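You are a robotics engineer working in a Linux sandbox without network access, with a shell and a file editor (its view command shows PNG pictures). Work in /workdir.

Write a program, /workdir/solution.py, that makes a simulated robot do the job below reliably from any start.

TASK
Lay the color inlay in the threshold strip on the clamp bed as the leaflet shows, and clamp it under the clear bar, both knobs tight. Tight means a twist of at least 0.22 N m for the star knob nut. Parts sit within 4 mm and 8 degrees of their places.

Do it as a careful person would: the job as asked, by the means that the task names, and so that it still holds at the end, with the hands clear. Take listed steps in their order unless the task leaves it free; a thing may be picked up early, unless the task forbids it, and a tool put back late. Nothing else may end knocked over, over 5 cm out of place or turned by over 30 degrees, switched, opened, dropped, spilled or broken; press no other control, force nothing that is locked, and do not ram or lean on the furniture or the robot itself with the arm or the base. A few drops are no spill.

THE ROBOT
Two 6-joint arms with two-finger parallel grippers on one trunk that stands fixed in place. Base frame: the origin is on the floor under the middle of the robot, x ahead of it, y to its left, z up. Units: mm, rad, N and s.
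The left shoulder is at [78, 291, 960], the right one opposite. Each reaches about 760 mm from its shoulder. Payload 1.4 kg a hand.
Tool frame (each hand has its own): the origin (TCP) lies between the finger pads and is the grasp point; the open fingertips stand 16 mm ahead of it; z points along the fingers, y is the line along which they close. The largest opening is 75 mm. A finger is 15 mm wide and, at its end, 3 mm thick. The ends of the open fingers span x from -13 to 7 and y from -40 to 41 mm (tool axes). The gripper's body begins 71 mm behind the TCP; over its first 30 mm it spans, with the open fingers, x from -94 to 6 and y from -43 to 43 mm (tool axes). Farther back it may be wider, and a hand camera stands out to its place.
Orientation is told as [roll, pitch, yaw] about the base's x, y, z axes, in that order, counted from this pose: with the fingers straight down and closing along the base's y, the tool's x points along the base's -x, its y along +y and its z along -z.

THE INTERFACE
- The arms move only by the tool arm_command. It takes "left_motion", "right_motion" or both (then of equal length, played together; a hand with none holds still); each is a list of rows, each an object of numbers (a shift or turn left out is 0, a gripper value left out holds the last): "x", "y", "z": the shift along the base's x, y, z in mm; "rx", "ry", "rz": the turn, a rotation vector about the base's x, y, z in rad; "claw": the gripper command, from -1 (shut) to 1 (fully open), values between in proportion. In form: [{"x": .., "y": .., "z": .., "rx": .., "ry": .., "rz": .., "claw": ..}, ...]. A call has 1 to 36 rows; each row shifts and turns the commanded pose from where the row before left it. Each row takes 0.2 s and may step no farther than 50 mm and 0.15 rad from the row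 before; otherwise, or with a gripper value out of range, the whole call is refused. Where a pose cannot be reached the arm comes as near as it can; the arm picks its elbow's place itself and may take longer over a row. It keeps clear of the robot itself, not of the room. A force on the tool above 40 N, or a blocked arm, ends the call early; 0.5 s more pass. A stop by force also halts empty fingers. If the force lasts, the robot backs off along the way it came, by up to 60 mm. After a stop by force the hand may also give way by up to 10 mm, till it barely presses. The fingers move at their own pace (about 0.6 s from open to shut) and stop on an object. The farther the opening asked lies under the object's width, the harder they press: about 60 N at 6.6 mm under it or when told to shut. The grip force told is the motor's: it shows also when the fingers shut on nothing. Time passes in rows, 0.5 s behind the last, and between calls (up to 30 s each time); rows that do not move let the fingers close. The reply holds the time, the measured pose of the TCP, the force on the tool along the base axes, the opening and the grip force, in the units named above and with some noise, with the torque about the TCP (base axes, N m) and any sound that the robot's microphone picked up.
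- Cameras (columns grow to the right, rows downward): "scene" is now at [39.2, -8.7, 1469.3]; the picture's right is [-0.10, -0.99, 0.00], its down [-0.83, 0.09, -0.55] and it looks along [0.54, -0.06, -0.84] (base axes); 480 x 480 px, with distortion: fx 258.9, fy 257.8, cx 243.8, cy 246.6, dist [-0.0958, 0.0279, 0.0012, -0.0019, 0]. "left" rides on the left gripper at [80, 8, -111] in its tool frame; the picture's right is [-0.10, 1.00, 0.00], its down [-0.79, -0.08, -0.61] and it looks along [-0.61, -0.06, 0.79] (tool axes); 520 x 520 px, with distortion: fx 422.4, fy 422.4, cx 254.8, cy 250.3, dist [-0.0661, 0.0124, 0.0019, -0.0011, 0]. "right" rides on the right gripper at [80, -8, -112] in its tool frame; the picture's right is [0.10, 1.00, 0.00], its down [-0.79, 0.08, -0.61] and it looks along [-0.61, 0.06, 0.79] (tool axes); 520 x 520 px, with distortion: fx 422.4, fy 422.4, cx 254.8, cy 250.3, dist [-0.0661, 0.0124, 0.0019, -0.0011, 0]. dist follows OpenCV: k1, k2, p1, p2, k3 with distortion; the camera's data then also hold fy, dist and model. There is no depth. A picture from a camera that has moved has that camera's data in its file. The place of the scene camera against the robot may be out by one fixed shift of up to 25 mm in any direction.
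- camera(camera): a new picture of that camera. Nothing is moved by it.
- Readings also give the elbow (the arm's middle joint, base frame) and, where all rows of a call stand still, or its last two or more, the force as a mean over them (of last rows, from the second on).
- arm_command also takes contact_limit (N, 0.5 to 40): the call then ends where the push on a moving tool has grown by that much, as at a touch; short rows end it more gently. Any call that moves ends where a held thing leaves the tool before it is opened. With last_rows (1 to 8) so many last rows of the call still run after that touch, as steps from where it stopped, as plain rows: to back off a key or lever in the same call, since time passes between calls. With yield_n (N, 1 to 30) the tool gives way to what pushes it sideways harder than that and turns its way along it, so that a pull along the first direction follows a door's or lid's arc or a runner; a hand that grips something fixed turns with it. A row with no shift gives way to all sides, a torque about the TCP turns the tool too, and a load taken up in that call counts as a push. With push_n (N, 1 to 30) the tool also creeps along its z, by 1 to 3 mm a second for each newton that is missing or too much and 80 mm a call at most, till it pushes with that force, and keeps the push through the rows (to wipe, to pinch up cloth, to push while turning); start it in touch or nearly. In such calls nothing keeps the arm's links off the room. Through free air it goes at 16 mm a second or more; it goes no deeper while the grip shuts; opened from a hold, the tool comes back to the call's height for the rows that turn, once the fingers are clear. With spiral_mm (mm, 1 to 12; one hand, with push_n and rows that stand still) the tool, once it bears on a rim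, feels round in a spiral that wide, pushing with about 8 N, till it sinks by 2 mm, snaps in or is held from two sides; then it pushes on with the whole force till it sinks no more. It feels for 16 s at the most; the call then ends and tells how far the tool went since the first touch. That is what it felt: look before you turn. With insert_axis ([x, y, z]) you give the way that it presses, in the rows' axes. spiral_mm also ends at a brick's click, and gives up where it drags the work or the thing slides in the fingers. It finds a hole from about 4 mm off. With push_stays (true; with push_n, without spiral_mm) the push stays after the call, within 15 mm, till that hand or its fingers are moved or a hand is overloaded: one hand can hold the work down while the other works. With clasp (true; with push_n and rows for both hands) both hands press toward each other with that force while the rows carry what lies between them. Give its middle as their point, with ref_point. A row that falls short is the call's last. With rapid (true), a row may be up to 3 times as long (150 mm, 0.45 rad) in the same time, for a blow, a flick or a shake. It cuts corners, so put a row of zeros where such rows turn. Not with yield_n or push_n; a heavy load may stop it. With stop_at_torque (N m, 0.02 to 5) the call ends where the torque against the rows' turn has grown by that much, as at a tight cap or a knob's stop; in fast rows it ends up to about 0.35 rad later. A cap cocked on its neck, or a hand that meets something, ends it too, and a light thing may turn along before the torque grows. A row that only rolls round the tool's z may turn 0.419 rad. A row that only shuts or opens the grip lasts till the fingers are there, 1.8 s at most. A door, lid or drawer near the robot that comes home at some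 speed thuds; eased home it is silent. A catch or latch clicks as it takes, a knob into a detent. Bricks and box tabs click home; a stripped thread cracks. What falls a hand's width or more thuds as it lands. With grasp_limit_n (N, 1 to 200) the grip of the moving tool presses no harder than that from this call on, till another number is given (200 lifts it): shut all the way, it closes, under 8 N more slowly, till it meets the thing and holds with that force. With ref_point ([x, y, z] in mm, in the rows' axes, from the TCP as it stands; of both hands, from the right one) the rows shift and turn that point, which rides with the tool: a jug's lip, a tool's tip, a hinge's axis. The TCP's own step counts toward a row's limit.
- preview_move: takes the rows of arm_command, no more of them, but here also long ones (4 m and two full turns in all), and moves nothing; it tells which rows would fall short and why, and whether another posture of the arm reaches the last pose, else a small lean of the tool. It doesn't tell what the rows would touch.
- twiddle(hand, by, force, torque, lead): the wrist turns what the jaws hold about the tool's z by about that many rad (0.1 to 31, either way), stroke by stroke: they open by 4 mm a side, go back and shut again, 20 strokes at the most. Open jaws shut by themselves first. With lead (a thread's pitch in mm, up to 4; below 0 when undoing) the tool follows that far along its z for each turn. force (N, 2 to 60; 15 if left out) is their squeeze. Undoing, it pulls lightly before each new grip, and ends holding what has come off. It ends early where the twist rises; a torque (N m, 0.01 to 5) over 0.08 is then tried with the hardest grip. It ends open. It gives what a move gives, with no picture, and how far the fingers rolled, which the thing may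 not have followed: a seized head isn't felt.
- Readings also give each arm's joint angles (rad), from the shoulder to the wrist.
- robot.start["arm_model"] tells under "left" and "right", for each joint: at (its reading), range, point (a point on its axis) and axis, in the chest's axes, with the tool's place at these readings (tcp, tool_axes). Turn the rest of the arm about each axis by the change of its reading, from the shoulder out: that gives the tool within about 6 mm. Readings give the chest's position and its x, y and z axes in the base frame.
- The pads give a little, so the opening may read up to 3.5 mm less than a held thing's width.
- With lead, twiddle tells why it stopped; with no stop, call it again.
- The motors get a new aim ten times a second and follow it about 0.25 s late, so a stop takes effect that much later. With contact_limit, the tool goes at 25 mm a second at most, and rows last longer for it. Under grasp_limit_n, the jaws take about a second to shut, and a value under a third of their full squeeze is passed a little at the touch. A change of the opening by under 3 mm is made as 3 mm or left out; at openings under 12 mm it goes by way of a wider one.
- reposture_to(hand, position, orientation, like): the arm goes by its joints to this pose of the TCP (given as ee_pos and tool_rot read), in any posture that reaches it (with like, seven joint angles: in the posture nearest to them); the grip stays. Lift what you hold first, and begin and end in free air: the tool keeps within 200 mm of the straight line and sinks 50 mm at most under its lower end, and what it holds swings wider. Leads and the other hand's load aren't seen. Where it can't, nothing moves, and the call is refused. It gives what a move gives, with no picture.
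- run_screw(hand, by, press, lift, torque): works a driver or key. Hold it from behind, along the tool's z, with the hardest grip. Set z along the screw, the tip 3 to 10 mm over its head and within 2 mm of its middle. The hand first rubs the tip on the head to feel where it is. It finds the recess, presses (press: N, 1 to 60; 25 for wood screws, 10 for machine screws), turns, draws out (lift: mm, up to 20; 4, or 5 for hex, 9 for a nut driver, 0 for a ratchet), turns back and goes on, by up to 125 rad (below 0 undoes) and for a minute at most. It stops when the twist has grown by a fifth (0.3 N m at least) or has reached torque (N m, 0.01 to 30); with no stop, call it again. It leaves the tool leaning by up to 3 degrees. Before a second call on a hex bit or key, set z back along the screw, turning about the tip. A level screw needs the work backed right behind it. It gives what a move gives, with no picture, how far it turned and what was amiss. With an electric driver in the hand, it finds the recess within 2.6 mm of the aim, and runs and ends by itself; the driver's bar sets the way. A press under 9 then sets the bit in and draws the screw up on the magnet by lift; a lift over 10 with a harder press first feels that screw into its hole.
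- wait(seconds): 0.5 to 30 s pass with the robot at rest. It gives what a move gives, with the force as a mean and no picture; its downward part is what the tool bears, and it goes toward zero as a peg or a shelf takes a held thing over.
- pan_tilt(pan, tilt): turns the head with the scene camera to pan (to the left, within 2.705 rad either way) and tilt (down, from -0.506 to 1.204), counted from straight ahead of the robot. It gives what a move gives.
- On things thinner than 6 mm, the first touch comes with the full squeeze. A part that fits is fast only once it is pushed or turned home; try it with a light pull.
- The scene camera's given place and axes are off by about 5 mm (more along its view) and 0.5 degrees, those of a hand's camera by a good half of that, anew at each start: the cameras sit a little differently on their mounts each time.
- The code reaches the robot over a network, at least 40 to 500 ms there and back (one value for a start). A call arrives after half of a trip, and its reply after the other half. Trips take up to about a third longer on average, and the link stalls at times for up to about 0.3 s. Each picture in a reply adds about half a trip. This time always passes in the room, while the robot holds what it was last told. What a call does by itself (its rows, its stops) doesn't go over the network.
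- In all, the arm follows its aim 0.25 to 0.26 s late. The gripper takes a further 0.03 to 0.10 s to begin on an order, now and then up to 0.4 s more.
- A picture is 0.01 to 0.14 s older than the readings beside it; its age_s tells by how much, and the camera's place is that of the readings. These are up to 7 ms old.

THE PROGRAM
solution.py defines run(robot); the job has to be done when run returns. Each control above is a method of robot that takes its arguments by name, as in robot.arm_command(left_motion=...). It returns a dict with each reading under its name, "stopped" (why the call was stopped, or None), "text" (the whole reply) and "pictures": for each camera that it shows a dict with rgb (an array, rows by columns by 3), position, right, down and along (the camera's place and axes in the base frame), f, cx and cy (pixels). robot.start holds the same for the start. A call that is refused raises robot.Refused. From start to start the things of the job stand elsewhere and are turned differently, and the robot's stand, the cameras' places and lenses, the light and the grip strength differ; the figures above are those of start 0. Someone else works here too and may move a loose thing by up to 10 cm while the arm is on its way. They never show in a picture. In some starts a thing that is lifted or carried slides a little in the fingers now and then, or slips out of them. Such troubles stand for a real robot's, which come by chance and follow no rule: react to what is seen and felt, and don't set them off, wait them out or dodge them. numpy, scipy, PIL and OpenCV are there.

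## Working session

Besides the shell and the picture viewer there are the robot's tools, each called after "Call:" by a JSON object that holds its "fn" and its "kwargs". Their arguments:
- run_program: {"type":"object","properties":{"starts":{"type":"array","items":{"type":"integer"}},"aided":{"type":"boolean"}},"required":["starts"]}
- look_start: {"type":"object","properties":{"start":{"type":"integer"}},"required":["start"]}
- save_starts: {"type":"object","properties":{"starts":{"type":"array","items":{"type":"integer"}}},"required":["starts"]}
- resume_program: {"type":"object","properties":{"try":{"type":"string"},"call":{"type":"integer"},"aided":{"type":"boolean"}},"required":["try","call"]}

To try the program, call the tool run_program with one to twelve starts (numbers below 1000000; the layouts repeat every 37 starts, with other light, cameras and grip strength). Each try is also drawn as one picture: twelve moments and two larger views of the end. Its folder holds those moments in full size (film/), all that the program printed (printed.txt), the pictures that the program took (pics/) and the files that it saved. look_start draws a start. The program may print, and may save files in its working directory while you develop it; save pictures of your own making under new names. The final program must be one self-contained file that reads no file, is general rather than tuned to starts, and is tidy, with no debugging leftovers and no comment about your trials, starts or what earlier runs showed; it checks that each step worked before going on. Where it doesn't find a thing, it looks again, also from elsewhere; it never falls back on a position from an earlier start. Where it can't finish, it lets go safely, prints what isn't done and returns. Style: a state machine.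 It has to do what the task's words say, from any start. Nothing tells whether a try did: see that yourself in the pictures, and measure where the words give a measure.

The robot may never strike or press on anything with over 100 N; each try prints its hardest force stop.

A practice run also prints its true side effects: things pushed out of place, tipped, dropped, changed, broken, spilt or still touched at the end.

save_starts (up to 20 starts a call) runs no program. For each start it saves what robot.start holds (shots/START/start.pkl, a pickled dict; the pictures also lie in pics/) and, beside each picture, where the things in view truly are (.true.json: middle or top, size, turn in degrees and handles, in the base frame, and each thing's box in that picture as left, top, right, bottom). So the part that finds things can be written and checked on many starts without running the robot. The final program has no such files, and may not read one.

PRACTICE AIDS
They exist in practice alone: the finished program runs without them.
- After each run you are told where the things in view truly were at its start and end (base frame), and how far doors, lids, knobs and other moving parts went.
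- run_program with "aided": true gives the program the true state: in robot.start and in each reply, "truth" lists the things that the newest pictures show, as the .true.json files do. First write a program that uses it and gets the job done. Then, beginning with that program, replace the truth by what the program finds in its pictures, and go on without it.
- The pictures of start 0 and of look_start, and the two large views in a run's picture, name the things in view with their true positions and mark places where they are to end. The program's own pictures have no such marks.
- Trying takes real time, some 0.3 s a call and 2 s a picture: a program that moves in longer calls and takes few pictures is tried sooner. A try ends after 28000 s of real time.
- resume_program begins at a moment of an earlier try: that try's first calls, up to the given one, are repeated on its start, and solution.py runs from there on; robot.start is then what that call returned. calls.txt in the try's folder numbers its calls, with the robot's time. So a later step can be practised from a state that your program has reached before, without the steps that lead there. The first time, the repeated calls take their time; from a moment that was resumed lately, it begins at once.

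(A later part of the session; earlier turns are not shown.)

```bash
cd /workdir && grep -vE "^     (move|press)|way [0-9]|STATE (CHOOSE|FIND)|lies|inlay" runs/047_start62/dbg.txt | cut -c1-150 | head -60
```

```text
STATE LAY ('bar', 0) call 539 t=0 cpu=1 rss=104
look 0 right (1.0, 100) at [-1.1  2.5 93.8] moved [-0.5  0.2 -0.2  0.1  0.1  0.1]
look 1 left (0.97, 145) at [ 15.6 193.7 157.7] moved [ 0.4 -1.   0.8 -0.1 -0.  -0. ]
  held 0.95 99 moved [58.   0.5 -3.  -0.   0.2  0.1] opening 33.5
look 2 right (0.97, 137) at [ -1.7  57.3 132.2] moved [-0.2  0.4  0.3  0.1  0.1  0.1]
look 3 left (0.94, 343) at [-42.6 273.8 215.4] moved [ 0.1  1.   0.4  0.1 -0.   0.1]
  held 0.69 225 moved [-4.8 -0.4  2.8 -0.  -0.4 -0.1] opening 33.5
look 4 right (1.0, 92) at [ 0.2 54.5 87.4] moved [-0.7  0.5 -0.   0.1  0.1  0.1]
look 5 left (0.83, 297) at [-42.7 273.7 215.4] moved [ 0.1  0.7  0.3  0.1 -0.   0. ]
  held 0.48 154 moved [ 0.7  0.1 -0.2  0.   0.2  0. ] opening 33.5
  over [ 0.4  0.1 24.4 -0.2  0.1  0.1]
  ends [ 150.4   -1.3    9.9 -149.6   -1.7    9.7]
look 6 right (1.0, 73) at [-0.3 55.4 63.7] moved [-0.4  0.3  0.1  0.1  0.1  0. ]
look 7 left (0.72, 313) at [-42.9 273.4 215.3] moved [-0.2  0.3  0.1  0.1  0.  -0. ]
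  held 0.36 117 moved [-0.1 -0.  -0.4  0.   0.1 -0. ] opening 33.5
SETBACK the bar does not sit in the hand as it should
STATE RECOVER ('bar', 0) call 559 t=1240 cpu=6 rss=113
stage 0.02 y90 l0 r0 [-122.   -80.7   22.1] 0.0
look 8 right (0.9, 54) at [-124.7  -79.5   51.3] moved [-0.2 -0.9  0.3 -0.   0.1 -0.1]
look 9 right (0.94, 73) at [-122.   -78.5   62.6] moved [-0.7 -0.4  0.4 -0.1  0.1 -0. ]
STATE INSPECT ('bar', 0) call 573 t=1272 cpu=8 rss=191
look 10 right (0.95, 254) at [ -9.8  61.6 137.2] moved [ 0.5  0.5  0.3  0.1 -0.1 -0. ]
look 11 right (0.96, 278) at [-12.1 -60.  133.2] moved [-0.4  0.1 -0.1 -0.  -0.   0.1]
STATE FETCH ('bar', 0) call 577 t=1281 cpu=10 rss=191
STATE TAKE ('bar', 0) call 577 t=1281 cpu=13 rss=191
plan bar right 0.22 y-90 l-6 r0 [-121.  -132.8   23.5] 46.0
look 12 right (0.89, 109) at [-123.1 -131.7   70.2] moved [-0.1  0.   0.2  0.   0.1  0. ]
plan bar right 0.23 y-90 l-6 r0 [-121.1 -133.5   23.4] 46.0
  at grip [-0.5 -0.2  0.1 -0.  -0.1 -0.2]
  closed 33.5 [-0.3 -0.1 -0.1 -0.1 -0.2 -0.2]
look 13 right (0.89, 65) at [-123.1 -134.1   58.1] moved [ 0.2 -0.   0.5  0.  -0.  -0. ]
  held 1.0 86 moved [-0.  -0.4 -0.1 -0.  -0.1 -0.1] opening 33.5
  laying cost 0.01
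STATE LAY ('bar', 0) call 588 t=1312 cpu=20 rss=200
look 14 right (0.98, 110) at [ 1.6 -2.7 96.6] moved [-0.6  0.1 -0.1 -0.   0.1  0.1]
look 15 left (0.97, 150) at [ 22.8 188.3 159.7] moved [ 0.6 -0.4  0.2 -0.  -0.1  0. ]
  held 0.98 162 moved [ 1.8  0.  -0.1 -0.   0.  -0. ] opening 33.5
look 16 right (1.0, 105) at [ 0.9  0.1 87.8] moved [-0.1 -0.1  0.   0.   0.1  0.1]
look 17 left (0.98, 151) at [ 22.7 188.1 159.7] moved [ 0.3 -0.4  0.2 -0.  -0.  -0. ]
  held 0.99 168 moved [-0.5 -0.  -0.1  0.  -0.   0. ] opening 33.5
  over [ 1.   0.6 23.6  0.2 -0.2  0. ]
  ends [ 149.7    1.5   10.4 -150.3    1.    10.7]
look 18 right (1.0, 82) at [-0.4 -1.  64.8] moved [-0.3  0.2  0.1  0.   0.1  0.1]
look 19 left (0.9, 155) at [ 22.3 187.8 159.7] moved [-0.2 -0.6  0.1 -0.   0.  -0. ]
  held 0.98 174 moved [-0.3  0.  -0.1 -0.  -0.2  0. ] opening 33.5
  ends [ 149.6    0.1    0.5 -150.4    0.5    0.9]
STATE CHECK ('bar', 0) call 609 t=1362 cpu=22 rss=200
look 20 right (0.96, 280) at [ -10.3 -175.5  127.6] moved [ 0.6 -0.2  0.2  0.1 -0.   0. ]
look 21 left (0.97, 280) at [-12.6 175.3 134. ] moved [-0.   0.3  0.1  0.  -0.1  0. ]
  bar 0.74 271 [-0.6 -0.1 -0.6 -0.4 -0.1 -0.1]
```

```bash
cd /workdir && ls src bak dev && wc -l src/*.py && cat dev/build.sh && cat src/80_work.py
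```

```text
bak:
01
02
03
04
05
06
07
08_topdrag
09
10
11

dev:
_e.py
_snap.py
_stop.py
armfit.py
barmc.py
barreach.py
base.py
bedfit.py
bedgeo.py
body.py
build.sh
bundle.py
cam.py
checks.py
clreach.py
col2.py
col3.py
crop.py
debug.py
det1.py
det2.py
dims.py
ed.py
fake.py
fingerfit.py
fric.py
fric2.py
handview.py
heldset.py
kin.py
kin2.py
laystat.py
lib.py
lint.py
plan1.py
replay.py
sheet.py
snap.py
stiff.py
t_checks.py
t_clasp.py
t_droop.py
t_first.py
t_fric.py
t_hand.py
t_held.py
t_held2.py
t_knob.py
t_knob2.py
t_knob3.py
t_lash.py
t_lean.py
t_noise.py
t_perch.py
t_perch2.py
t_perch3.py
t_perch4.py
t_rad.py
t_seat.py
t_seat2.py
t_side.py
t_slid.py
t_stiff.py
t_survey.py
t_tow.py
x_bar.py
x_drop.py
x_exp.py
x_seat.py
x_watch.py

src:
00_head.py
10_geom.py
20_arm.py
30_view.py
40_things.py
50_fit.py
55_find.py
60_bench.py
70_plan.py
80_work.py
82_clasp.py
85_screw.py
90_job.py
    14 src/00_head.py
   176 src/10_geom.py
   341 src/20_arm.py
   123 src/30_view.py
   180 src/40_things.py
   126 src/50_fit.py
   341 src/55_find.py
   404 src/60_bench.py
   225 src/70_plan.py
   438 src/80_work.py
   196 src/82_clasp.py
   108 src/85_screw.py
   219 src/90_job.py
  2891 total
#!/bin/bash
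# usage: build.sh final | build.sh [extra files]
cd /workdir
if [ "$1" = final ]; then cat src/*.py | grep -v '#dbg$' > solution.py; else cat src/*.py dev/debug.py "$@" > solution.py; fi
python3 -c "compile(open('solution.py').read(),'s','exec')" && wc -l solution.py
python3 dev/lint.py


# ----------------------------------------------------------------- handling

STRIP_PLACE = shifted(ACROSS, BED_TOP * UP)
BAR_PLACE = shifted(STRIP_PLACE, (GROOVE_FLOOR + PIECE_HEIGHT) * UP)
KEPT_DOWN = 1.3


def screwed(T, angle):
    """A knob's pose after turning it down its thread by an angle, or by each of several."""
    return T @ pose(np.multiply.outer(angle, -UP * PITCH / math.tau), rot_z(-angle))


def flush(kind, in_hand):
    """The pose in the hand that a thing takes if the pads square it up."""
    jaw = max(kind.jaws, key=lambda jaw: abs(in_hand[1, :3] @ jaw.axis))
    axis = in_hand[:3, :3] @ jaw.axis
    grip = apply(inverse(in_hand), 12 * UP) * (1, 0, 1) if kind.long else jaw.centre
    R = rot_exp(np.cross(axis, (0, np.sign(axis[1]), 0))) @ in_hand[:3, :3]
    return pose(apply(in_hand, grip) * (1, 0, 1) - R @ grip, R)


class Worker:
    """The single acts of the job: taking a thing, putting it down, laying it in its place."""

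    def __init__(self, bench):
        self.bench = bench
        self.strip = bench.all_of(STRIP)[0]

    def place_of(self, kind, place):
        if kind is KNOB:
            return pose((0, STUD_PLACE * (1 - 2 * place), STUD_TOP))
        return self.strip.T @ kind.seats[place] if kind in PIECES else STRIP_PLACE if kind is STRIP else BAR_PLACE

    def remeasure(self, thing, view):
        """Fits a resting thing anew in a picture; it is forgotten if it is not there.

        A small part is recognised afresh, unless the way that it was thought to lie suits the picture better.
        """
        kind, before, covers = thing.kind, thing.T, self.bench.covers([thing])
        self.bench.notice(view, thing)
        if kind.long:
            thing.forget()
            thing.T = refit_slab([view], kind, before, covers, 14, 0.6)
        elif not thing.laid:
            old, *new = (best_fit([view], kind, [T], resting_doubt(kind, T), covers, 5)
                         for T in (before, thing.T) if T is not None)
            log("  refit", old.share, old.count, show(offset(old.T, before)), [(round(fit.share, 2), fit.count) for fit in new])  #dbg
            if old.count > 15 and old.share > (new[0].share + 0.1 if new else 0.5):
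                thing.T = old.T

    def grasp(self, planner):
        """Looks closely at the thing and closes a hand on it. Returns the plan that was followed."""
        bench, thing, looked = self.bench, planner.thing, None
        for _ in range(4):
            plan = planner.pick(looked)
            if plan is None:
                if not thing.laid:
                    self.drag_clear(thing)
                raise Setback(f"no grip on the {thing.kind.name} is in reach")
            arm = plan.arm
            log("plan", thing.kind.name, arm.name, plan.cost, describe(plan.T), plan.T[:3, 3], plan.opening)  #dbg
            if looked is arm and np.all(np.less(distance(raised(plan.T, 45), arm.tool), (30, 0.35))):
                break
            bench.use(arm)
            bench.travel(arm, raised(plan.T, 45), FULL_OPENING)
            self.remeasure(thing, bench.look(arm))
            if thing.T is None:
                thing.tried.append(plan.T)
                raise Setback(f"the {thing.kind.name} is not where it was")
            looked = arm
        thing.tried.append(plan.T)
        arm.move(raised(plan.T, 17), 10, plan.opening)
        arm.settle(raised(plan.T, 11), 1.5)
        if np.linalg.norm(arm.press(plan.T, step=4)[:3]) > 1.3:
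            arm.press(plan.T)
        arm.relax()
        if offset(arm.tool, plan.T)[2] > 2:
            arm.press(shifted(plan.T, -UP))
        log("  at grip", show(offset(arm.tool, plan.T)))  #dbg
        arm.set_opening(0, thing.kind.force)
        log("  closed", arm.opening, show(offset(arm.tool, plan.T)))  #dbg
        if not max(6, plan.opening - (50 if thing.kind.long else 28)) < arm.opening < plan.opening - 3:
            self.release(arm, plan.opening)
            raise Setback(f"the grip on the {thing.kind.name} missed")
        return plan

    def take(self, planner):
        """Grips and lifts the thing. Returns the arm that holds it."""
        bench, thing, plan = self.bench, planner.thing, self.grasp(planner)
        arm, unswung = plan.arm, inverse(plan.arm.tool) @ thing.T
        arm.held, arm.in_hand = thing, inverse(arm.tool) @ plan.swung
        if thing.kind.long:
            arm.lag.load_changed()
        arm.move(shifted(arm.tool, (36 if thing.kind.long else 30) * UP))
        least_share = 0.25 if thing.kind is BAR else 0.45
        self.fit_held(arm, [bench.look(arm)], [unswung, flush(thing.kind, arm.in_hand)], least_share)
        return arm

    def fit_held(self, arm, views, others=(), least_share=0.45):
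        """Measures how the held thing sits in the hand, starting from how it last did and from some other poses."""
        thing, kind, starts = arm.held, arm.held.kind, [arm.in_hand, *others]
        turn = 0.02 if kind.long else 2.5 / kind.radius
        doubt = in_axes(arm.tool[:3, :3], spread(2.5, 1.5, 2, turn / 3, turn / 2, turn / 2))
        fit = best_fit(views, kind, arm.tool @ np.array(starts), doubt, self.bench.covers([thing]), 10)
        if fit.share < 0.7 and not kind.long:
            x, z, dip = grid((0, -4, 4), (0, 4), np.radians((0, -12, 12, -25, 25)))
            slid = pose(np.c_[x, 0 * x, z + 12], rot_y(dip)) @ pose(-12 * UP) @ arm.in_hand
            other = best_fit(views, kind, arm.tool @ slid, doubt, self.bench.covers([thing]), 6)
            fit = other if other.share > fit.share + 0.15 else fit
        log("  held", fit.share, fit.count, "moved", show(offset(inverse(arm.tool) @ fit.T, arm.in_hand)), "opening", arm.opening)  #dbg
        if arm.opening < 6 or fit.share < least_share:
            raise Setback(f"the {kind.name} does not sit in the hand as it should")
        thing.T, arm.in_hand = fit.T, inverse(arm.tool) @ fit.T

    def release(self, arm, opening=None, rise=40):
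        """Opens the fingers a little and draws the hand up."""
        self.bench.carry(arm)
        if arm.held and arm.held.kind.long:
            arm.lag.unload()
        arm.relax(down=KEPT_DOWN * bool(arm.held))
        arm.set_opening(arm.opening + 11 if opening is None else opening)
        arm.held = None
        arm.move(raised(arm.tool, rise), 8)
        arm.play([], 3, FULL_OPENING)

    def back_off(self, arm):
        """Draws a hand up from where it was stopped; what it has lost is forgotten, and what is stuck is let go."""
        arm.play([], 2)
        self.bench.carry(arm)
        if arm.held and arm.opening < 6:
            arm.held.forget()
            arm.held = None
            arm.lag.unload()
        T = arm.tool
        if not arm.held:
            if T[2, 3] < STUD_TOP + 40 and arm.opening < FULL_OPENING - 5:
                self.release(arm)
            elif T[2, 3] < STUD_TOP:
                arm.move(raised(T, 30), 8)
        elif arm.model.joints(shifted(T, 25 * UP))[1] and arm.press(shifted(T, 25 * UP))[2] < -14:
            arm.press(T)
            self.release(arm)

    def put_aside(self, arm, planner):
        """Puts the held thing down at the board's front, as upright as the hand can turn it.

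        A long thing that touches down with one end is pressed on, so that it swivels level in the grip.
        """
        bench, thing = self.bench, arm.held
        cost, poses = planner.staging(arm, arm.in_hand[None])
        if not np.isfinite(cost[0]):
            raise Setback(f"there is no place to put the {thing.kind.name} down")
        log("stage", cost[0], describe(poses[0]), poses[0][:3, 3], np.degrees(tilt(poses[0] @ arm.in_hand)))  #dbg
        bench.use(arm)
        bench.travel(arm, shifted(poses[0], 25 * UP))
        bench.look(arm)
        arm.move(shifted(poses[0], 10 * UP))
        arm.press(shifted(poses[0], -UP), -0.5 * UP)
        flat = shifted(poses[0], (6 - apply(poses[0], finger_points(arm.opening))[:, 2].min()) * UP)
        if thing.kind.long and flat[2, 3] < poses[0][2, 3] - 10 and arm.model.joints(flat, 0.02)[1]:
            arm.press(flat, step=5)
            arm.in_hand = inverse(flat) @ pose(thing.T[:3, 3] * (1, 1, 0), rot_z(heading(thing.T)))
        self.release(arm)
        self.remeasure(thing, bench.look(arm))

    def set_down(self, arm):
        """Lowers the held thing over the front of the board till it touches, and lets go."""
        with contextlib.suppress(Setback):
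            self.bench.travel(arm, pose((STAGE[0][0], arm.tool[1, 3], STUD_TOP + 60), arm.tool[:3, :3]))
        with contextlib.suppress(Setback):
            while arm.tool[2, 3] > TABLE and arm.press(shifted(arm.tool, -12 * UP))[2] < 5:
                pass
        self.release(arm)

    def hand_at(self, arm, T, height=0.0):
        return shifted(T, np.multiply.outer(height, UP)) @ inverse(arm.in_hand)

    def post_observer(self, arm, point):
        """Brings the other hand to where its camera sees a point near the busy one. Returns the hands that look."""
        bench, other = self.bench, self.bench.other(arm)
        T = bench.vantage(other, point, 220, None, 0.6, arm)
        if T is None:
            return [arm]
        bench.travel(other, T, FULL_OPENING)
        return [arm, other]

    def hover_slab(self, arm, goal, end):
        """Holds a long thing high over its goal, anew if it has slid in the hand. Returns the hands that look."""
        bench, kind = self.bench, arm.held.kind
        for _ in range(3):
            bench.use(arm)
            before, grip = arm.in_hand, pose(inverse(arm.in_hand)[:3, 3] * (1, 0, 0))
            spare = -drooping(before, kind.corners)[:, 2].min() * np.array([1, 0.5, 0])
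            hovers = self.hand_at(arm, goal, STUD_TOP + 12 - goal[2, 3] + spare)
            bench.travel(arm, hovers[np.argmax(arm.model.joints(hovers, 0.02)[1] | (spare <= 0))])
            lookers = self.post_observer(arm, end)
            slid = before @ pose(np.outer(range(-72, 73, 8), (1, 0, 0)))
            dipped = before @ grip @ pose(R=rot_y(np.radians((-9, -6, -3, 3, 6, 9)))) @ inverse(grip)
            self.fit_held(arm, [bench.look(looker) for looker in lookers], [*slid, *dipped, flush(kind, before)])
            if distance(before, arm.in_hand)[0] < 16:
                break
        return lookers

    def lay_slab(self, arm, goal, clear):
        """Brings the strip or the bar over its pins or studs, lines it up under both cameras and lowers it."""
        bench, thing = self.bench, arm.held
        ends = np.outer((1, -1), (thing.kind.size[0] / 2 - 18, 0, 0))
        lookers = self.hover_slab(arm, goal, np.array([0, arm.side * ends[0, 0], goal[2, 3] + clear + 15]))

        def height():
            bench.carry(arm)
            log("  ends", apply(inverse(goal) @ thing.T, ends).ravel())  #dbg
            return apply(thing.T, ends)[:, 2].max() - goal[2, 3]

        turns = np.linspace(0, 2 * math.tau, 20)
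        rattle = np.c_[np.c_[np.cos(turns), np.sin(turns)] * 1.5 * np.sin(turns / 4)[:, None] ** 2, np.full(20, -2.0)]
        for aside in [(0, 0), (0, 0), (0, 3), (0, -3), (2, 0), (-2, 0), (0, 6), (0, -6)]:
            aim = shifted(goal, (*aside, 0))
            arm.move(self.hand_at(arm, aim, clear + 6))
            self.fit_held(arm, [bench.look(looker) for looker in lookers])
            log("  over", show(offset(thing.T, goal)))  #dbg
            arm.settle(self.hand_at(arm, aim, clear + 3), 0.6)
            arm.press(self.hand_at(arm, aim, clear - 7), -UP)
            if height() < clear - 3:
                arm.follow(self.hand_at(arm, aim, np.maximum(np.linspace(clear - 7, 7 - clear, 20), 0)), rattle, 2)
                self.fit_held(arm, [bench.look(looker) for looker in lookers])
                if height() < max(3, clear - 7):
                    self.release(arm)
                    thing.T = STRIP_PLACE if thing is self.strip else goal
                    return
        raise Setback(f"the {thing.kind.name} does not go down in its place")

    def tamp(self, point, force, drag=None):
        """Presses shut fingers down on a point, and may then drag it along. Returns how far above it they bore."""
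        bench, ways = self.bench, []
        R = attitude(*grid(degrees(-180, 165, 15), degrees(-42, 42, 14), degrees(-45, 45, 15)))
        poses = pose(point - fingertips(R, 1.0), R)
        for arm in bench.arms:
            cost = np.maximum(posture_cost(arm, poses), posture_cost(arm, shifted(poses, 45 * UP)))
            cost += room_cost(hand_room(arm, shifted(poses, 5 * UP), 0, bench.obstacles()))
            ways.append((cost.min(), arm, poses[cost.argmin()]))
        cost, arm, T = min(ways, key=lambda way: way[0])
        if not np.isfinite(cost):
            raise Setback("no finger reaches there")
        bench.use(arm)
        bench.travel(arm, shifted(T, 45 * UP), FULL_OPENING)
        bench.look(arm)
        arm.set_opening(0, 30)
        arm.move(shifted(T, 24 * UP))
        height = arm.press(T, -force * UP)[2]
        if drag is not None:
            arm.press(shifted(T, drag), -force * UP)
        arm.relax()
        arm.move(shifted(arm.tool, 40 * UP), 8)
        arm.play([], 3, FULL_OPENING)
        log("  tamped", point, describe(T), height)  #dbg
        return height

    def drag_clear(self, thing):
        """Draws a thing that no grip can get round into the open."""
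        ways = 25 * rot_z(degrees(0, 330, 30))[:, :, 0]
        obstacles = [(BED, np.eye(4)), *self.bench.bodies([thing])]
        room = clearance(shifted(thing.T, ways + 2 * UP), thing.kind.surface, obstacles) - 0.05 * ways[:, 0]
        top = apply(thing.T, thing.kind.crowns[(thing.kind.rests[:, 2] @ thing.T[2, :3]).argmax()])
        self.tamp(top, 6 if thing.kind.long else 2, ways[room.argmax()])
        thing.forget()

    def bar_is_seated(self, bar):
        """Whether the bar lies round its studs and flat on the pieces: by a look at both ends, in doubt by feel."""
        bench, ends = self.bench, np.outer((1, -1), (STUD_PLACE, 0, 0))
        views = [bench.look_at(bench.nearest_arm(end), end, 220, None, 0.6) for end in apply(BAR_PLACE, ends)]
        views, covers = [view for view in views if view], bench.covers([bar])
        starts = [BAR_PLACE @ pose((a + b) / 2 * UP, rot_y((b - a) / (2 * STUD_PLACE)))
                  for a, b in itertools.product((0, 6, 12, 19), repeat=2)]
        fit = best_fit(views, BAR, starts, spread(2, 2, 2, 0.015, 0.01, 0.01), covers, 8)
        off = abs(apply(fit.T, ends) - apply(BAR_PLACE, ends)).max()
        log("  bar", fit.share, fit.count, (apply(fit.T, ends) - apply(BAR_PLACE, ends)).ravel())  #dbg
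        seated = fit.share > 0.45 and off < 2.5
        in_place = spread(1, 1, 1, 0.003, 0.003, 0.003)
        if not seated and best_fit(views, BAR, [BAR_PLACE], in_place, covers, 3).share > 0.25:
            seated = all([-6 < self.tamp(point, 3) < 2.5 for point in apply(BAR_PLACE, 0.7 * ends + BAR_SIZE[2] * UP)])
        bar.T = BAR_PLACE if seated else fit.T
        return seated

    def start_knob(self, arm, goal):
        """Sets a knob on its stud and gives it one stroke, till a light pull shows that the thread has it."""
        bench, knob = self.bench, arm.held
        bench.travel(arm, self.hand_at(arm, goal, HOVER))
        for aside in [(0, 0), (0, 0), (2.5, 0), (-2.5, 0), (0, 2.5), (0, -2.5)]:
            aim = shifted(goal, (*aside, 0))
            arm.move(self.hand_at(arm, aim, 9))
            self.fit_held(arm, [bench.look(arm)])
            arm.settle(self.hand_at(arm, aim, 3))
            if arm.press(self.hand_at(arm, aim, -1), -2 * UP)[2] > 5:
                raise Setback("something is in the way of the knob")
            turns = np.linspace(0, STROKE, 25)
            reachable = arm.model.joints(self.hand_at(arm, screwed(aim, turns)), 0.02)[1]
            turns = turns[np.cumprod(reachable | (turns < 0.5)) > 0]
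            arm.follow(self.hand_at(arm, screwed(aim, turns), -1), -2 * UP)
            T = arm.tool
            if arm.press(T, 3 * UP)[2] < 4:
                arm.press(T)
                self.release(arm, rise=HOVER)
                knob.T = screwed(goal, turns[-1])
                return
            arm.follow(self.hand_at(arm, aim @ pose(R=rot_z(-turns[::-1])), 9))
        raise Setback("the knob does not take its thread")

    def knob_is_on(self, view, knob):
        """Whether the knob that was let go shows upright on its stud; if so, its turn is taken from the picture."""
        fit = best_fit([view], KNOB, screwed(knob.T, np.radians((0, -15, 15))), spread(1, 1, 1, 0.01, 0.01, 0.2),
                       self.bench.covers([knob]), 6)
        log("  knob", fit.share, fit.count, show(offset(fit.T, knob.T)))  #dbg
        if fit.share < 0.4:
            return False
        knob.T = screwed(knob.T, -offset(fit.T, knob.T)[5])
        return True

    def fit_inlay(self, view):
        """Fits the strip and the pieces in it as one body, so that they agree with this picture."""
        bench, parts = self.bench, [self.strip] + self.bench.inlaid()
        outlines = [(part.in_strip, thing_outline(part.kind, part.T, bench.covers([part]))) for part in parts]

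        def outline(view, eye, reach):
            for M, own in outlines:
                for points, tangents, out, likeness in own(view, apply(inverse(M), eye), reach):
                    yield apply(M, points), tangents @ M[:3, :3].T, out @ M[:3, :3].T, likeness

        starts = [(self.strip.T, narrowing(8)), *((shifted(STRIP_PLACE, (0, y, 0)), (4, 2, 2)) for y in (-1.5, 0, 1.5))]
        doubt = spread(0.7, 0.7, 0.3, 0.002, 0.002, 0.005)
        fits = [fit_edges([view], T, outline, doubt, reaches, STRIP_PLACE) for T, reaches in starts]
        fit = max(fits, key=lambda fit: fit.count)
        log("  inlay", fit.share, fit.count, show(offset(fit.T, STRIP_PLACE)))  #dbg
        if fit.share > 0.5:
            for part in parts:
                part.T = fit.T @ part.in_strip
        return fit

    def lay_piece(self, arm, goal):
        """Sets a piece into the groove by feel, and lets go once a picture shows it between the walls.

        It comes down tipped, a little aside and inward of its seat, so that its near edge is sure to
        enter. That edge is drawn against its wall, the piece is levelled and slid out to its neighbour.
        Where the fingers lean so far that their heels straddle the inlay, those are kept over its middle.
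        """
        bench, piece, kind = self.bench, arm.held, arm.held.kind
        seat = inverse(self.strip.T) @ goal
        inward, slides = inward_of(seat), np.arange(-2, 12, 0.25)
        ends = [(solid, self.strip.T) for solid in STRIP.solids[3:]]
        ends += [(laid.kind.solids[0], self.strip.T @ laid.in_strip) for laid in bench.inlaid()]
        room = clearance(self.strip.T @ shifted(seat, np.outer(slides, inward)), kind.rim, ends)
        gap, home, snug = slides[np.minimum(room, 4).argmax()], slides[(room > 0).argmax()], room.max() < 4
        near_side, heel = -np.sign(goal[0, 1]), apply(inverse(arm.in_hand), HEEL)
        outward, to_wall = -self.strip.T[:3, :3] @ inward, near_side * goal[:3, 1]
        swivel = -1 / heel[0] if heel[2] < PIECE_HEIGHT + 6 else 0.0

        def hand(height, aside, slide, tip=math.radians(4.5)):
            across = -near_side * aside
            T = pose((kind.slant * across, across, height), rot_z(swivel * across) @ rot_x(-near_side * tip))
            return self.hand_at(arm, self.strip.T @ shifted(seat, slide * inward) @ T)

        log("  gap", gap, home, room.max(), heel)  #dbg
        bench.travel(arm, hand(40, 2.5, gap))
        for aside, along in ((2.5, 0), (2.5, 0), (1.5, 1), (3.5, -1), (1.0, 1.8), (2.5, -1.8), (2.0, 0)):
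            arm.move(hand(18, aside, gap + along))
            view = bench.look(arm)
            self.fit_inlay(view)
            self.fit_held(arm, [view])
            arm.settle(hand(16, aside, gap + along), 0.8 if snug else 1.5)
            if not snug:
                arm.settle(hand(7, aside, gap + along), 1.0)
            if arm.press(hand(1, aside, gap + along), -1.0 * UP)[2] > 5:
                continue
            arm.press(hand(1.2, -0.5, gap + along), 1.6 * to_wall - 0.7 * UP)
            if snug:
                arm.press(hand(0.4, -0.5, gap + along, math.radians(1)), 1.7 * to_wall - UP)
            arm.press(hand(0, -0.5, gap + along, 0), 0.8 * to_wall - 1.8 * UP)
            for push in (1.6, 2.8):
                arm.press(hand(0, 0, gap if snug else home, 0), push * outward * (not snug) - UP)
                arm.relax(down=KEPT_DOWN)
                self.fit_inlay(bench.look(arm))
                off = apply(inverse(self.strip.T), piece.T[:3, 3]) - seat[:3, 3]
                log("  set", off @ inward, off)  #dbg
                if snug or off @ inward < 1.6 or abs(off[1]) > 1.5:
                    break
            piece.gap = off @ inward
            if abs(off[1]) < 1.5 and off[2] < 3 and -3 < piece.gap < gap + 2:
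                return self.release(arm)
        raise Setback(f"the {kind.name} does not go into the groove")

    def slide(self, piece, gap):
        """Slides a laid piece along the groove, with those in its way, till it has the gap. Returns the arm."""
        arm, way = self.grasp(Planner(self.bench, piece, piece.T)).arm, gap - piece.gap
        along, start = np.sign(way) * self.strip.T[:3, :3] @ inward_of(piece.seat), arm.tool
        for force in (0.0, 0.3, 0.6, 1.0, 1.6, 2.4):
            if arm.press(shifted(start, abs(way) * along), force * along + 0.2 * UP)[:3] @ along > -0.7:
                break
        piece.gap = gap
        self.release(arm)
        return arm

    def shows_seated(self, piece, view):
        """Whether a piece looks like lying in its seat, and no more like riding on either rim."""
        inward, covers, fits = inward_of(piece.seat), self.bench.covers([piece]), []
        seat, doubt = self.strip.T @ piece.seat, spread(0.4, 2, 0.15, 0.003, 0.003, 0.02)
        ways = [*itertools.product([0], (0, 2.5, 5), [0]), *itertools.product((1, -1), (0, 4), (1.2, 3, 5, 8))]
        for side, slide, aside in ways:
            ride = pose((0, side * aside, 1.5 * abs(side)), rot_x(0.1 * side))
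            T = self.strip.T @ shifted(piece.seat, slide * inward) @ ride
            fit = fit_edges([view], T, thing_outline(piece.kind, T, covers), doubt, (3, 2, 2))
            aside = apply(inverse(seat), fit.T[:3, 3])[1]
            possible = side * aside > 0.3 if side else abs(aside) < 1.2
            fits.append((fit.count * fit.share * possible, fit))
        (worth, seated), (riding, _) = (max(some, key=lambda found: found[0]) for some in (fits[:3], fits[3:]))
        piece.gap = (seated.T[:3, 3] - seat[:3, 3]) @ self.strip.T[:3, :3] @ inward
        log("  lies", seated.share, seated.count, "ratio", riding / (worth + 1e-6), "slide", piece.gap)  #dbg
        return seated.share > 0.6 and riding < 1.22 * worth and piece.gap > -1.8

    def piece_is_seated(self, piece, view):
        """Whether the piece shows in its seat in this picture, or else from the front, where riding shows best."""
        if self.shows_seated(piece, view):
            return True
        view = self.bench.look_at(self.bench.nearest_arm(piece.middle), piece.middle, 190, 0.0, 0.55)
        return bool(view and self.fit_inlay(view) and self.shows_seated(piece, view))

    def check_piece(self, arm, piece):
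        """Whether a piece that was just let go lies in its seat; those outward of it can be no farther from theirs."""
        piece.T, view = self.strip.T @ piece.in_strip, self.bench.look(arm)
        self.fit_inlay(view)
        if not self.piece_is_seated(piece, view):
            return False
        for other in self.bench.inlaid():
            if other.seat[0, 3] / piece.seat[0, 3] > 1:
                other.gap = min(other.gap, piece.gap)
            other.T = self.strip.T @ other.in_strip
        return True
```

```bash
cd /workdir && ls runs/047_start62 runs/047_start62/pics && grep -v '^     \(move\|press\)' runs/047_start62/dbg.txt | head -70
```

```text
runs/047_start62:
calls.txt
dbg.txt
film
film.png
pics
printed.txt
snaps.pkl
solution.py
trace.pkl
views.pkl

runs/047_start62/pics:
596_right.json
596_right.png
597_left.json
597_left.png
598_right.json
598_right.png
602_right.json
602_right.png
603_left.json
603_left.png
607_right.json
607_right.png
608_left.json
608_left.png
610_right.json
610_right.png
611_left.json
611_left.png
618_right.json
618_right.png
619_left.json
619_left.png
625_right.json
625_right.png
634_right.json
634_right.png
636_right.json
636_right.png
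638_right.json
638_right.png
640_right.json
640_right.png
649_right.json
649_right.png
654_right.json
654_right.png
655_left.json
655_left.png
657_right.json
657_right.png
658_left.json
658_left.png
665_right.json
665_right.png
666_left.json
666_left.png
674_right.json
674_right.png
677_left.json
677_left.png
STATE LAY ('bar', 0) call 539 t=0 cpu=1 rss=104
look 0 right (1.0, 100) at [-1.1  2.5 93.8] moved [-0.5  0.2 -0.2  0.1  0.1  0.1]
look 1 left (0.97, 145) at [ 15.6 193.7 157.7] moved [ 0.4 -1.   0.8 -0.1 -0.  -0. ]
  held 0.95 99 moved [58.   0.5 -3.  -0.   0.2  0.1] opening 33.5
look 2 right (0.97, 137) at [ -1.7  57.3 132.2] moved [-0.2  0.4  0.3  0.1  0.1  0.1]
look 3 left (0.94, 343) at [-42.6 273.8 215.4] moved [ 0.1  1.   0.4  0.1 -0.   0.1]
  held 0.69 225 moved [-4.8 -0.4  2.8 -0.  -0.4 -0.1] opening 33.5
look 4 right (1.0, 92) at [ 0.2 54.5 87.4] moved [-0.7  0.5 -0.   0.1  0.1  0.1]
look 5 left (0.83, 297) at [-42.7 273.7 215.4] moved [ 0.1  0.7  0.3  0.1 -0.   0. ]
  held 0.48 154 moved [ 0.7  0.1 -0.2  0.   0.2  0. ] opening 33.5
  over [ 0.4  0.1 24.4 -0.2  0.1  0.1]
  ends [ 150.4   -1.3    9.9 -149.6   -1.7    9.7]
look 6 right (1.0, 73) at [-0.3 55.4 63.7] moved [-0.4  0.3  0.1  0.1  0.1  0. ]
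look 7 left (0.72, 313) at [-42.9 273.4 215.3] moved [-0.2  0.3  0.1  0.1  0.  -0. ]
  held 0.36 117 moved [-0.1 -0.  -0.4  0.   0.1 -0. ] opening 33.5
SETBACK the bar does not sit in the hand as it should
STATE RECOVER ('bar', 0) call 559 t=1240 cpu=6 rss=113
stage 0.02 y90 l0 r0 [-122.   -80.7   22.1] 0.0
look 8 right (0.9, 54) at [-124.7  -79.5   51.3] moved [-0.2 -0.9  0.3 -0.   0.1 -0.1]
look 9 right (0.94, 73) at [-122.   -78.5   62.6] moved [-0.7 -0.4  0.4 -0.1  0.1 -0. ]
  way 0 1.0 126 0.01 [-121.  -134.7    0.1] 0.05
STATE CHOOSE ('bar', 0) call 573 t=1272 cpu=8 rss=191
STATE INSPECT ('bar', 0) call 573 t=1272 cpu=8 rss=191
look 10 right (0.95, 254) at [ -9.8  61.6 137.2] moved [ 0.5  0.5  0.3  0.1 -0.1 -0. ]
  inlay 0.96 540 [-0.7  0.2  0.3  0.  -0.1 -0. ]
  lies 1.0 37 ratio 1.14 slide 0.5
  lies 1.0 34 ratio 1.01 slide -0.01
  lies 1.0 34 ratio 0.83 slide -0.3
  lies 0.95 36 ratio 0.8 slide -0.36
  lies 0.93 39 ratio 0.41 slide 2.26
look 11 right (0.96, 278) at [-12.1 -60.  133.2] moved [-0.4  0.1 -0.1 -0.  -0.   0.1]
  inlay 0.97 587 [-0.7  0.1  0.3  0.  -0.1  0. ]
  lies 1.0 37 ratio 0.66 slide 0.68
  lies 1.0 34 ratio 1.06 slide 0.3
  lies 1.0 34 ratio 0.89 slide -0.03
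  lies 0.95 36 ratio 0.83 slide -0.27
  lies 0.97 37 ratio 0.86 slide 1.15
STATE CHOOSE None call 577 t=1281 cpu=10 rss=191
STATE FIND ('bar', 0) call 577 t=1281 cpu=10 rss=191
STATE FETCH ('bar', 0) call 577 t=1281 cpu=10 rss=191
STATE TAKE ('bar', 0) call 577 t=1281 cpu=13 rss=191
plan bar right 0.22 y-90 l-6 r0 [-121.  -132.8   23.5] 46.0
look 12 right (0.89, 109) at [-123.1 -131.7   70.2] moved [-0.1  0.   0.2  0.   0.1  0. ]
  way 0 1.0 162 0.01 [-121.1 -135.4    0.1] 0.03
plan bar right 0.23 y-90 l-6 r0 [-121.1 -133.5   23.4] 46.0
  at grip [-0.5 -0.2  0.1 -0.  -0.1 -0.2]
  closed 33.5 [-0.3 -0.1 -0.1 -0.1 -0.2 -0.2]
look 13 right (0.89, 65) at [-123.1 -134.1   58.1] moved [ 0.2 -0.   0.5  0.  -0.  -0. ]
  held 1.0 86 moved [-0.  -0.4 -0.1 -0.  -0.1 -0.1] opening 33.5
  laying cost 0.01
STATE LAY ('bar', 0) call 588 t=1312 cpu=20 rss=200
look 14 right (0.98, 110) at [ 1.6 -2.7 96.6] moved [-0.6  0.1 -0.1 -0.   0.1  0.1]
look 15 left (0.97, 150) at [ 22.8 188.3 159.7] moved [ 0.6 -0.4  0.2 -0.  -0.1  0. ]
  held 0.98 162 moved [ 1.8  0.  -0.1 -0.   0.  -0. ] opening 33.5
look 16 right (1.0, 105) at [ 0.9  0.1 87.8] moved [-0.1 -0.1  0.   0.   0.1  0.1]
look 17 left (0.98, 151) at [ 22.7 188.1 159.7] moved [ 0.3 -0.4  0.2 -0.  -0.  -0. ]
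  held 0.99 168 moved [-0.5 -0.  -0.1  0.  -0.   0. ] opening 33.5
  over [ 1.   0.6 23.6  0.2 -0.2  0. ]
  ends [ 149.7    1.5   10.4 -150.3    1.    10.7]
look 18 right (1.0, 82) at [-0.4 -1.  64.8] moved [-0.3  0.2  0.1  0.   0.1  0.1]
look 19 left (0.9, 155) at [ 22.3 187.8 159.7] moved [-0.2 -0.6  0.1 -0.   0.  -0. ]
  held 0.98 174 moved [-0.3  0.  -0.1 -0.  -0.2  0. ] opening 33.5
  ends [ 149.6    0.1    0.5 -150.4    0.5    0.9]
STATE CHECK ('bar', 0) call 609 t=1362 cpu=22 rss=200
look 20 right (0.96, 280) at [ -10.3 -175.5  127.6] moved [ 0.6 -0.2  0.2  0.1 -0.   0. ]
look 21 left (0.97, 280) at [-12.6 175.3 134. ] moved [-0.   0.3  0.1  0.  -0.1  0. ]
  bar 0.74 271 [-0.6 -0.1 -0.6 -0.4 -0.1 -0.1]
STATE CHOOSE ('bar', 0) call 615 t=1378 cpu=24 rss=200
```

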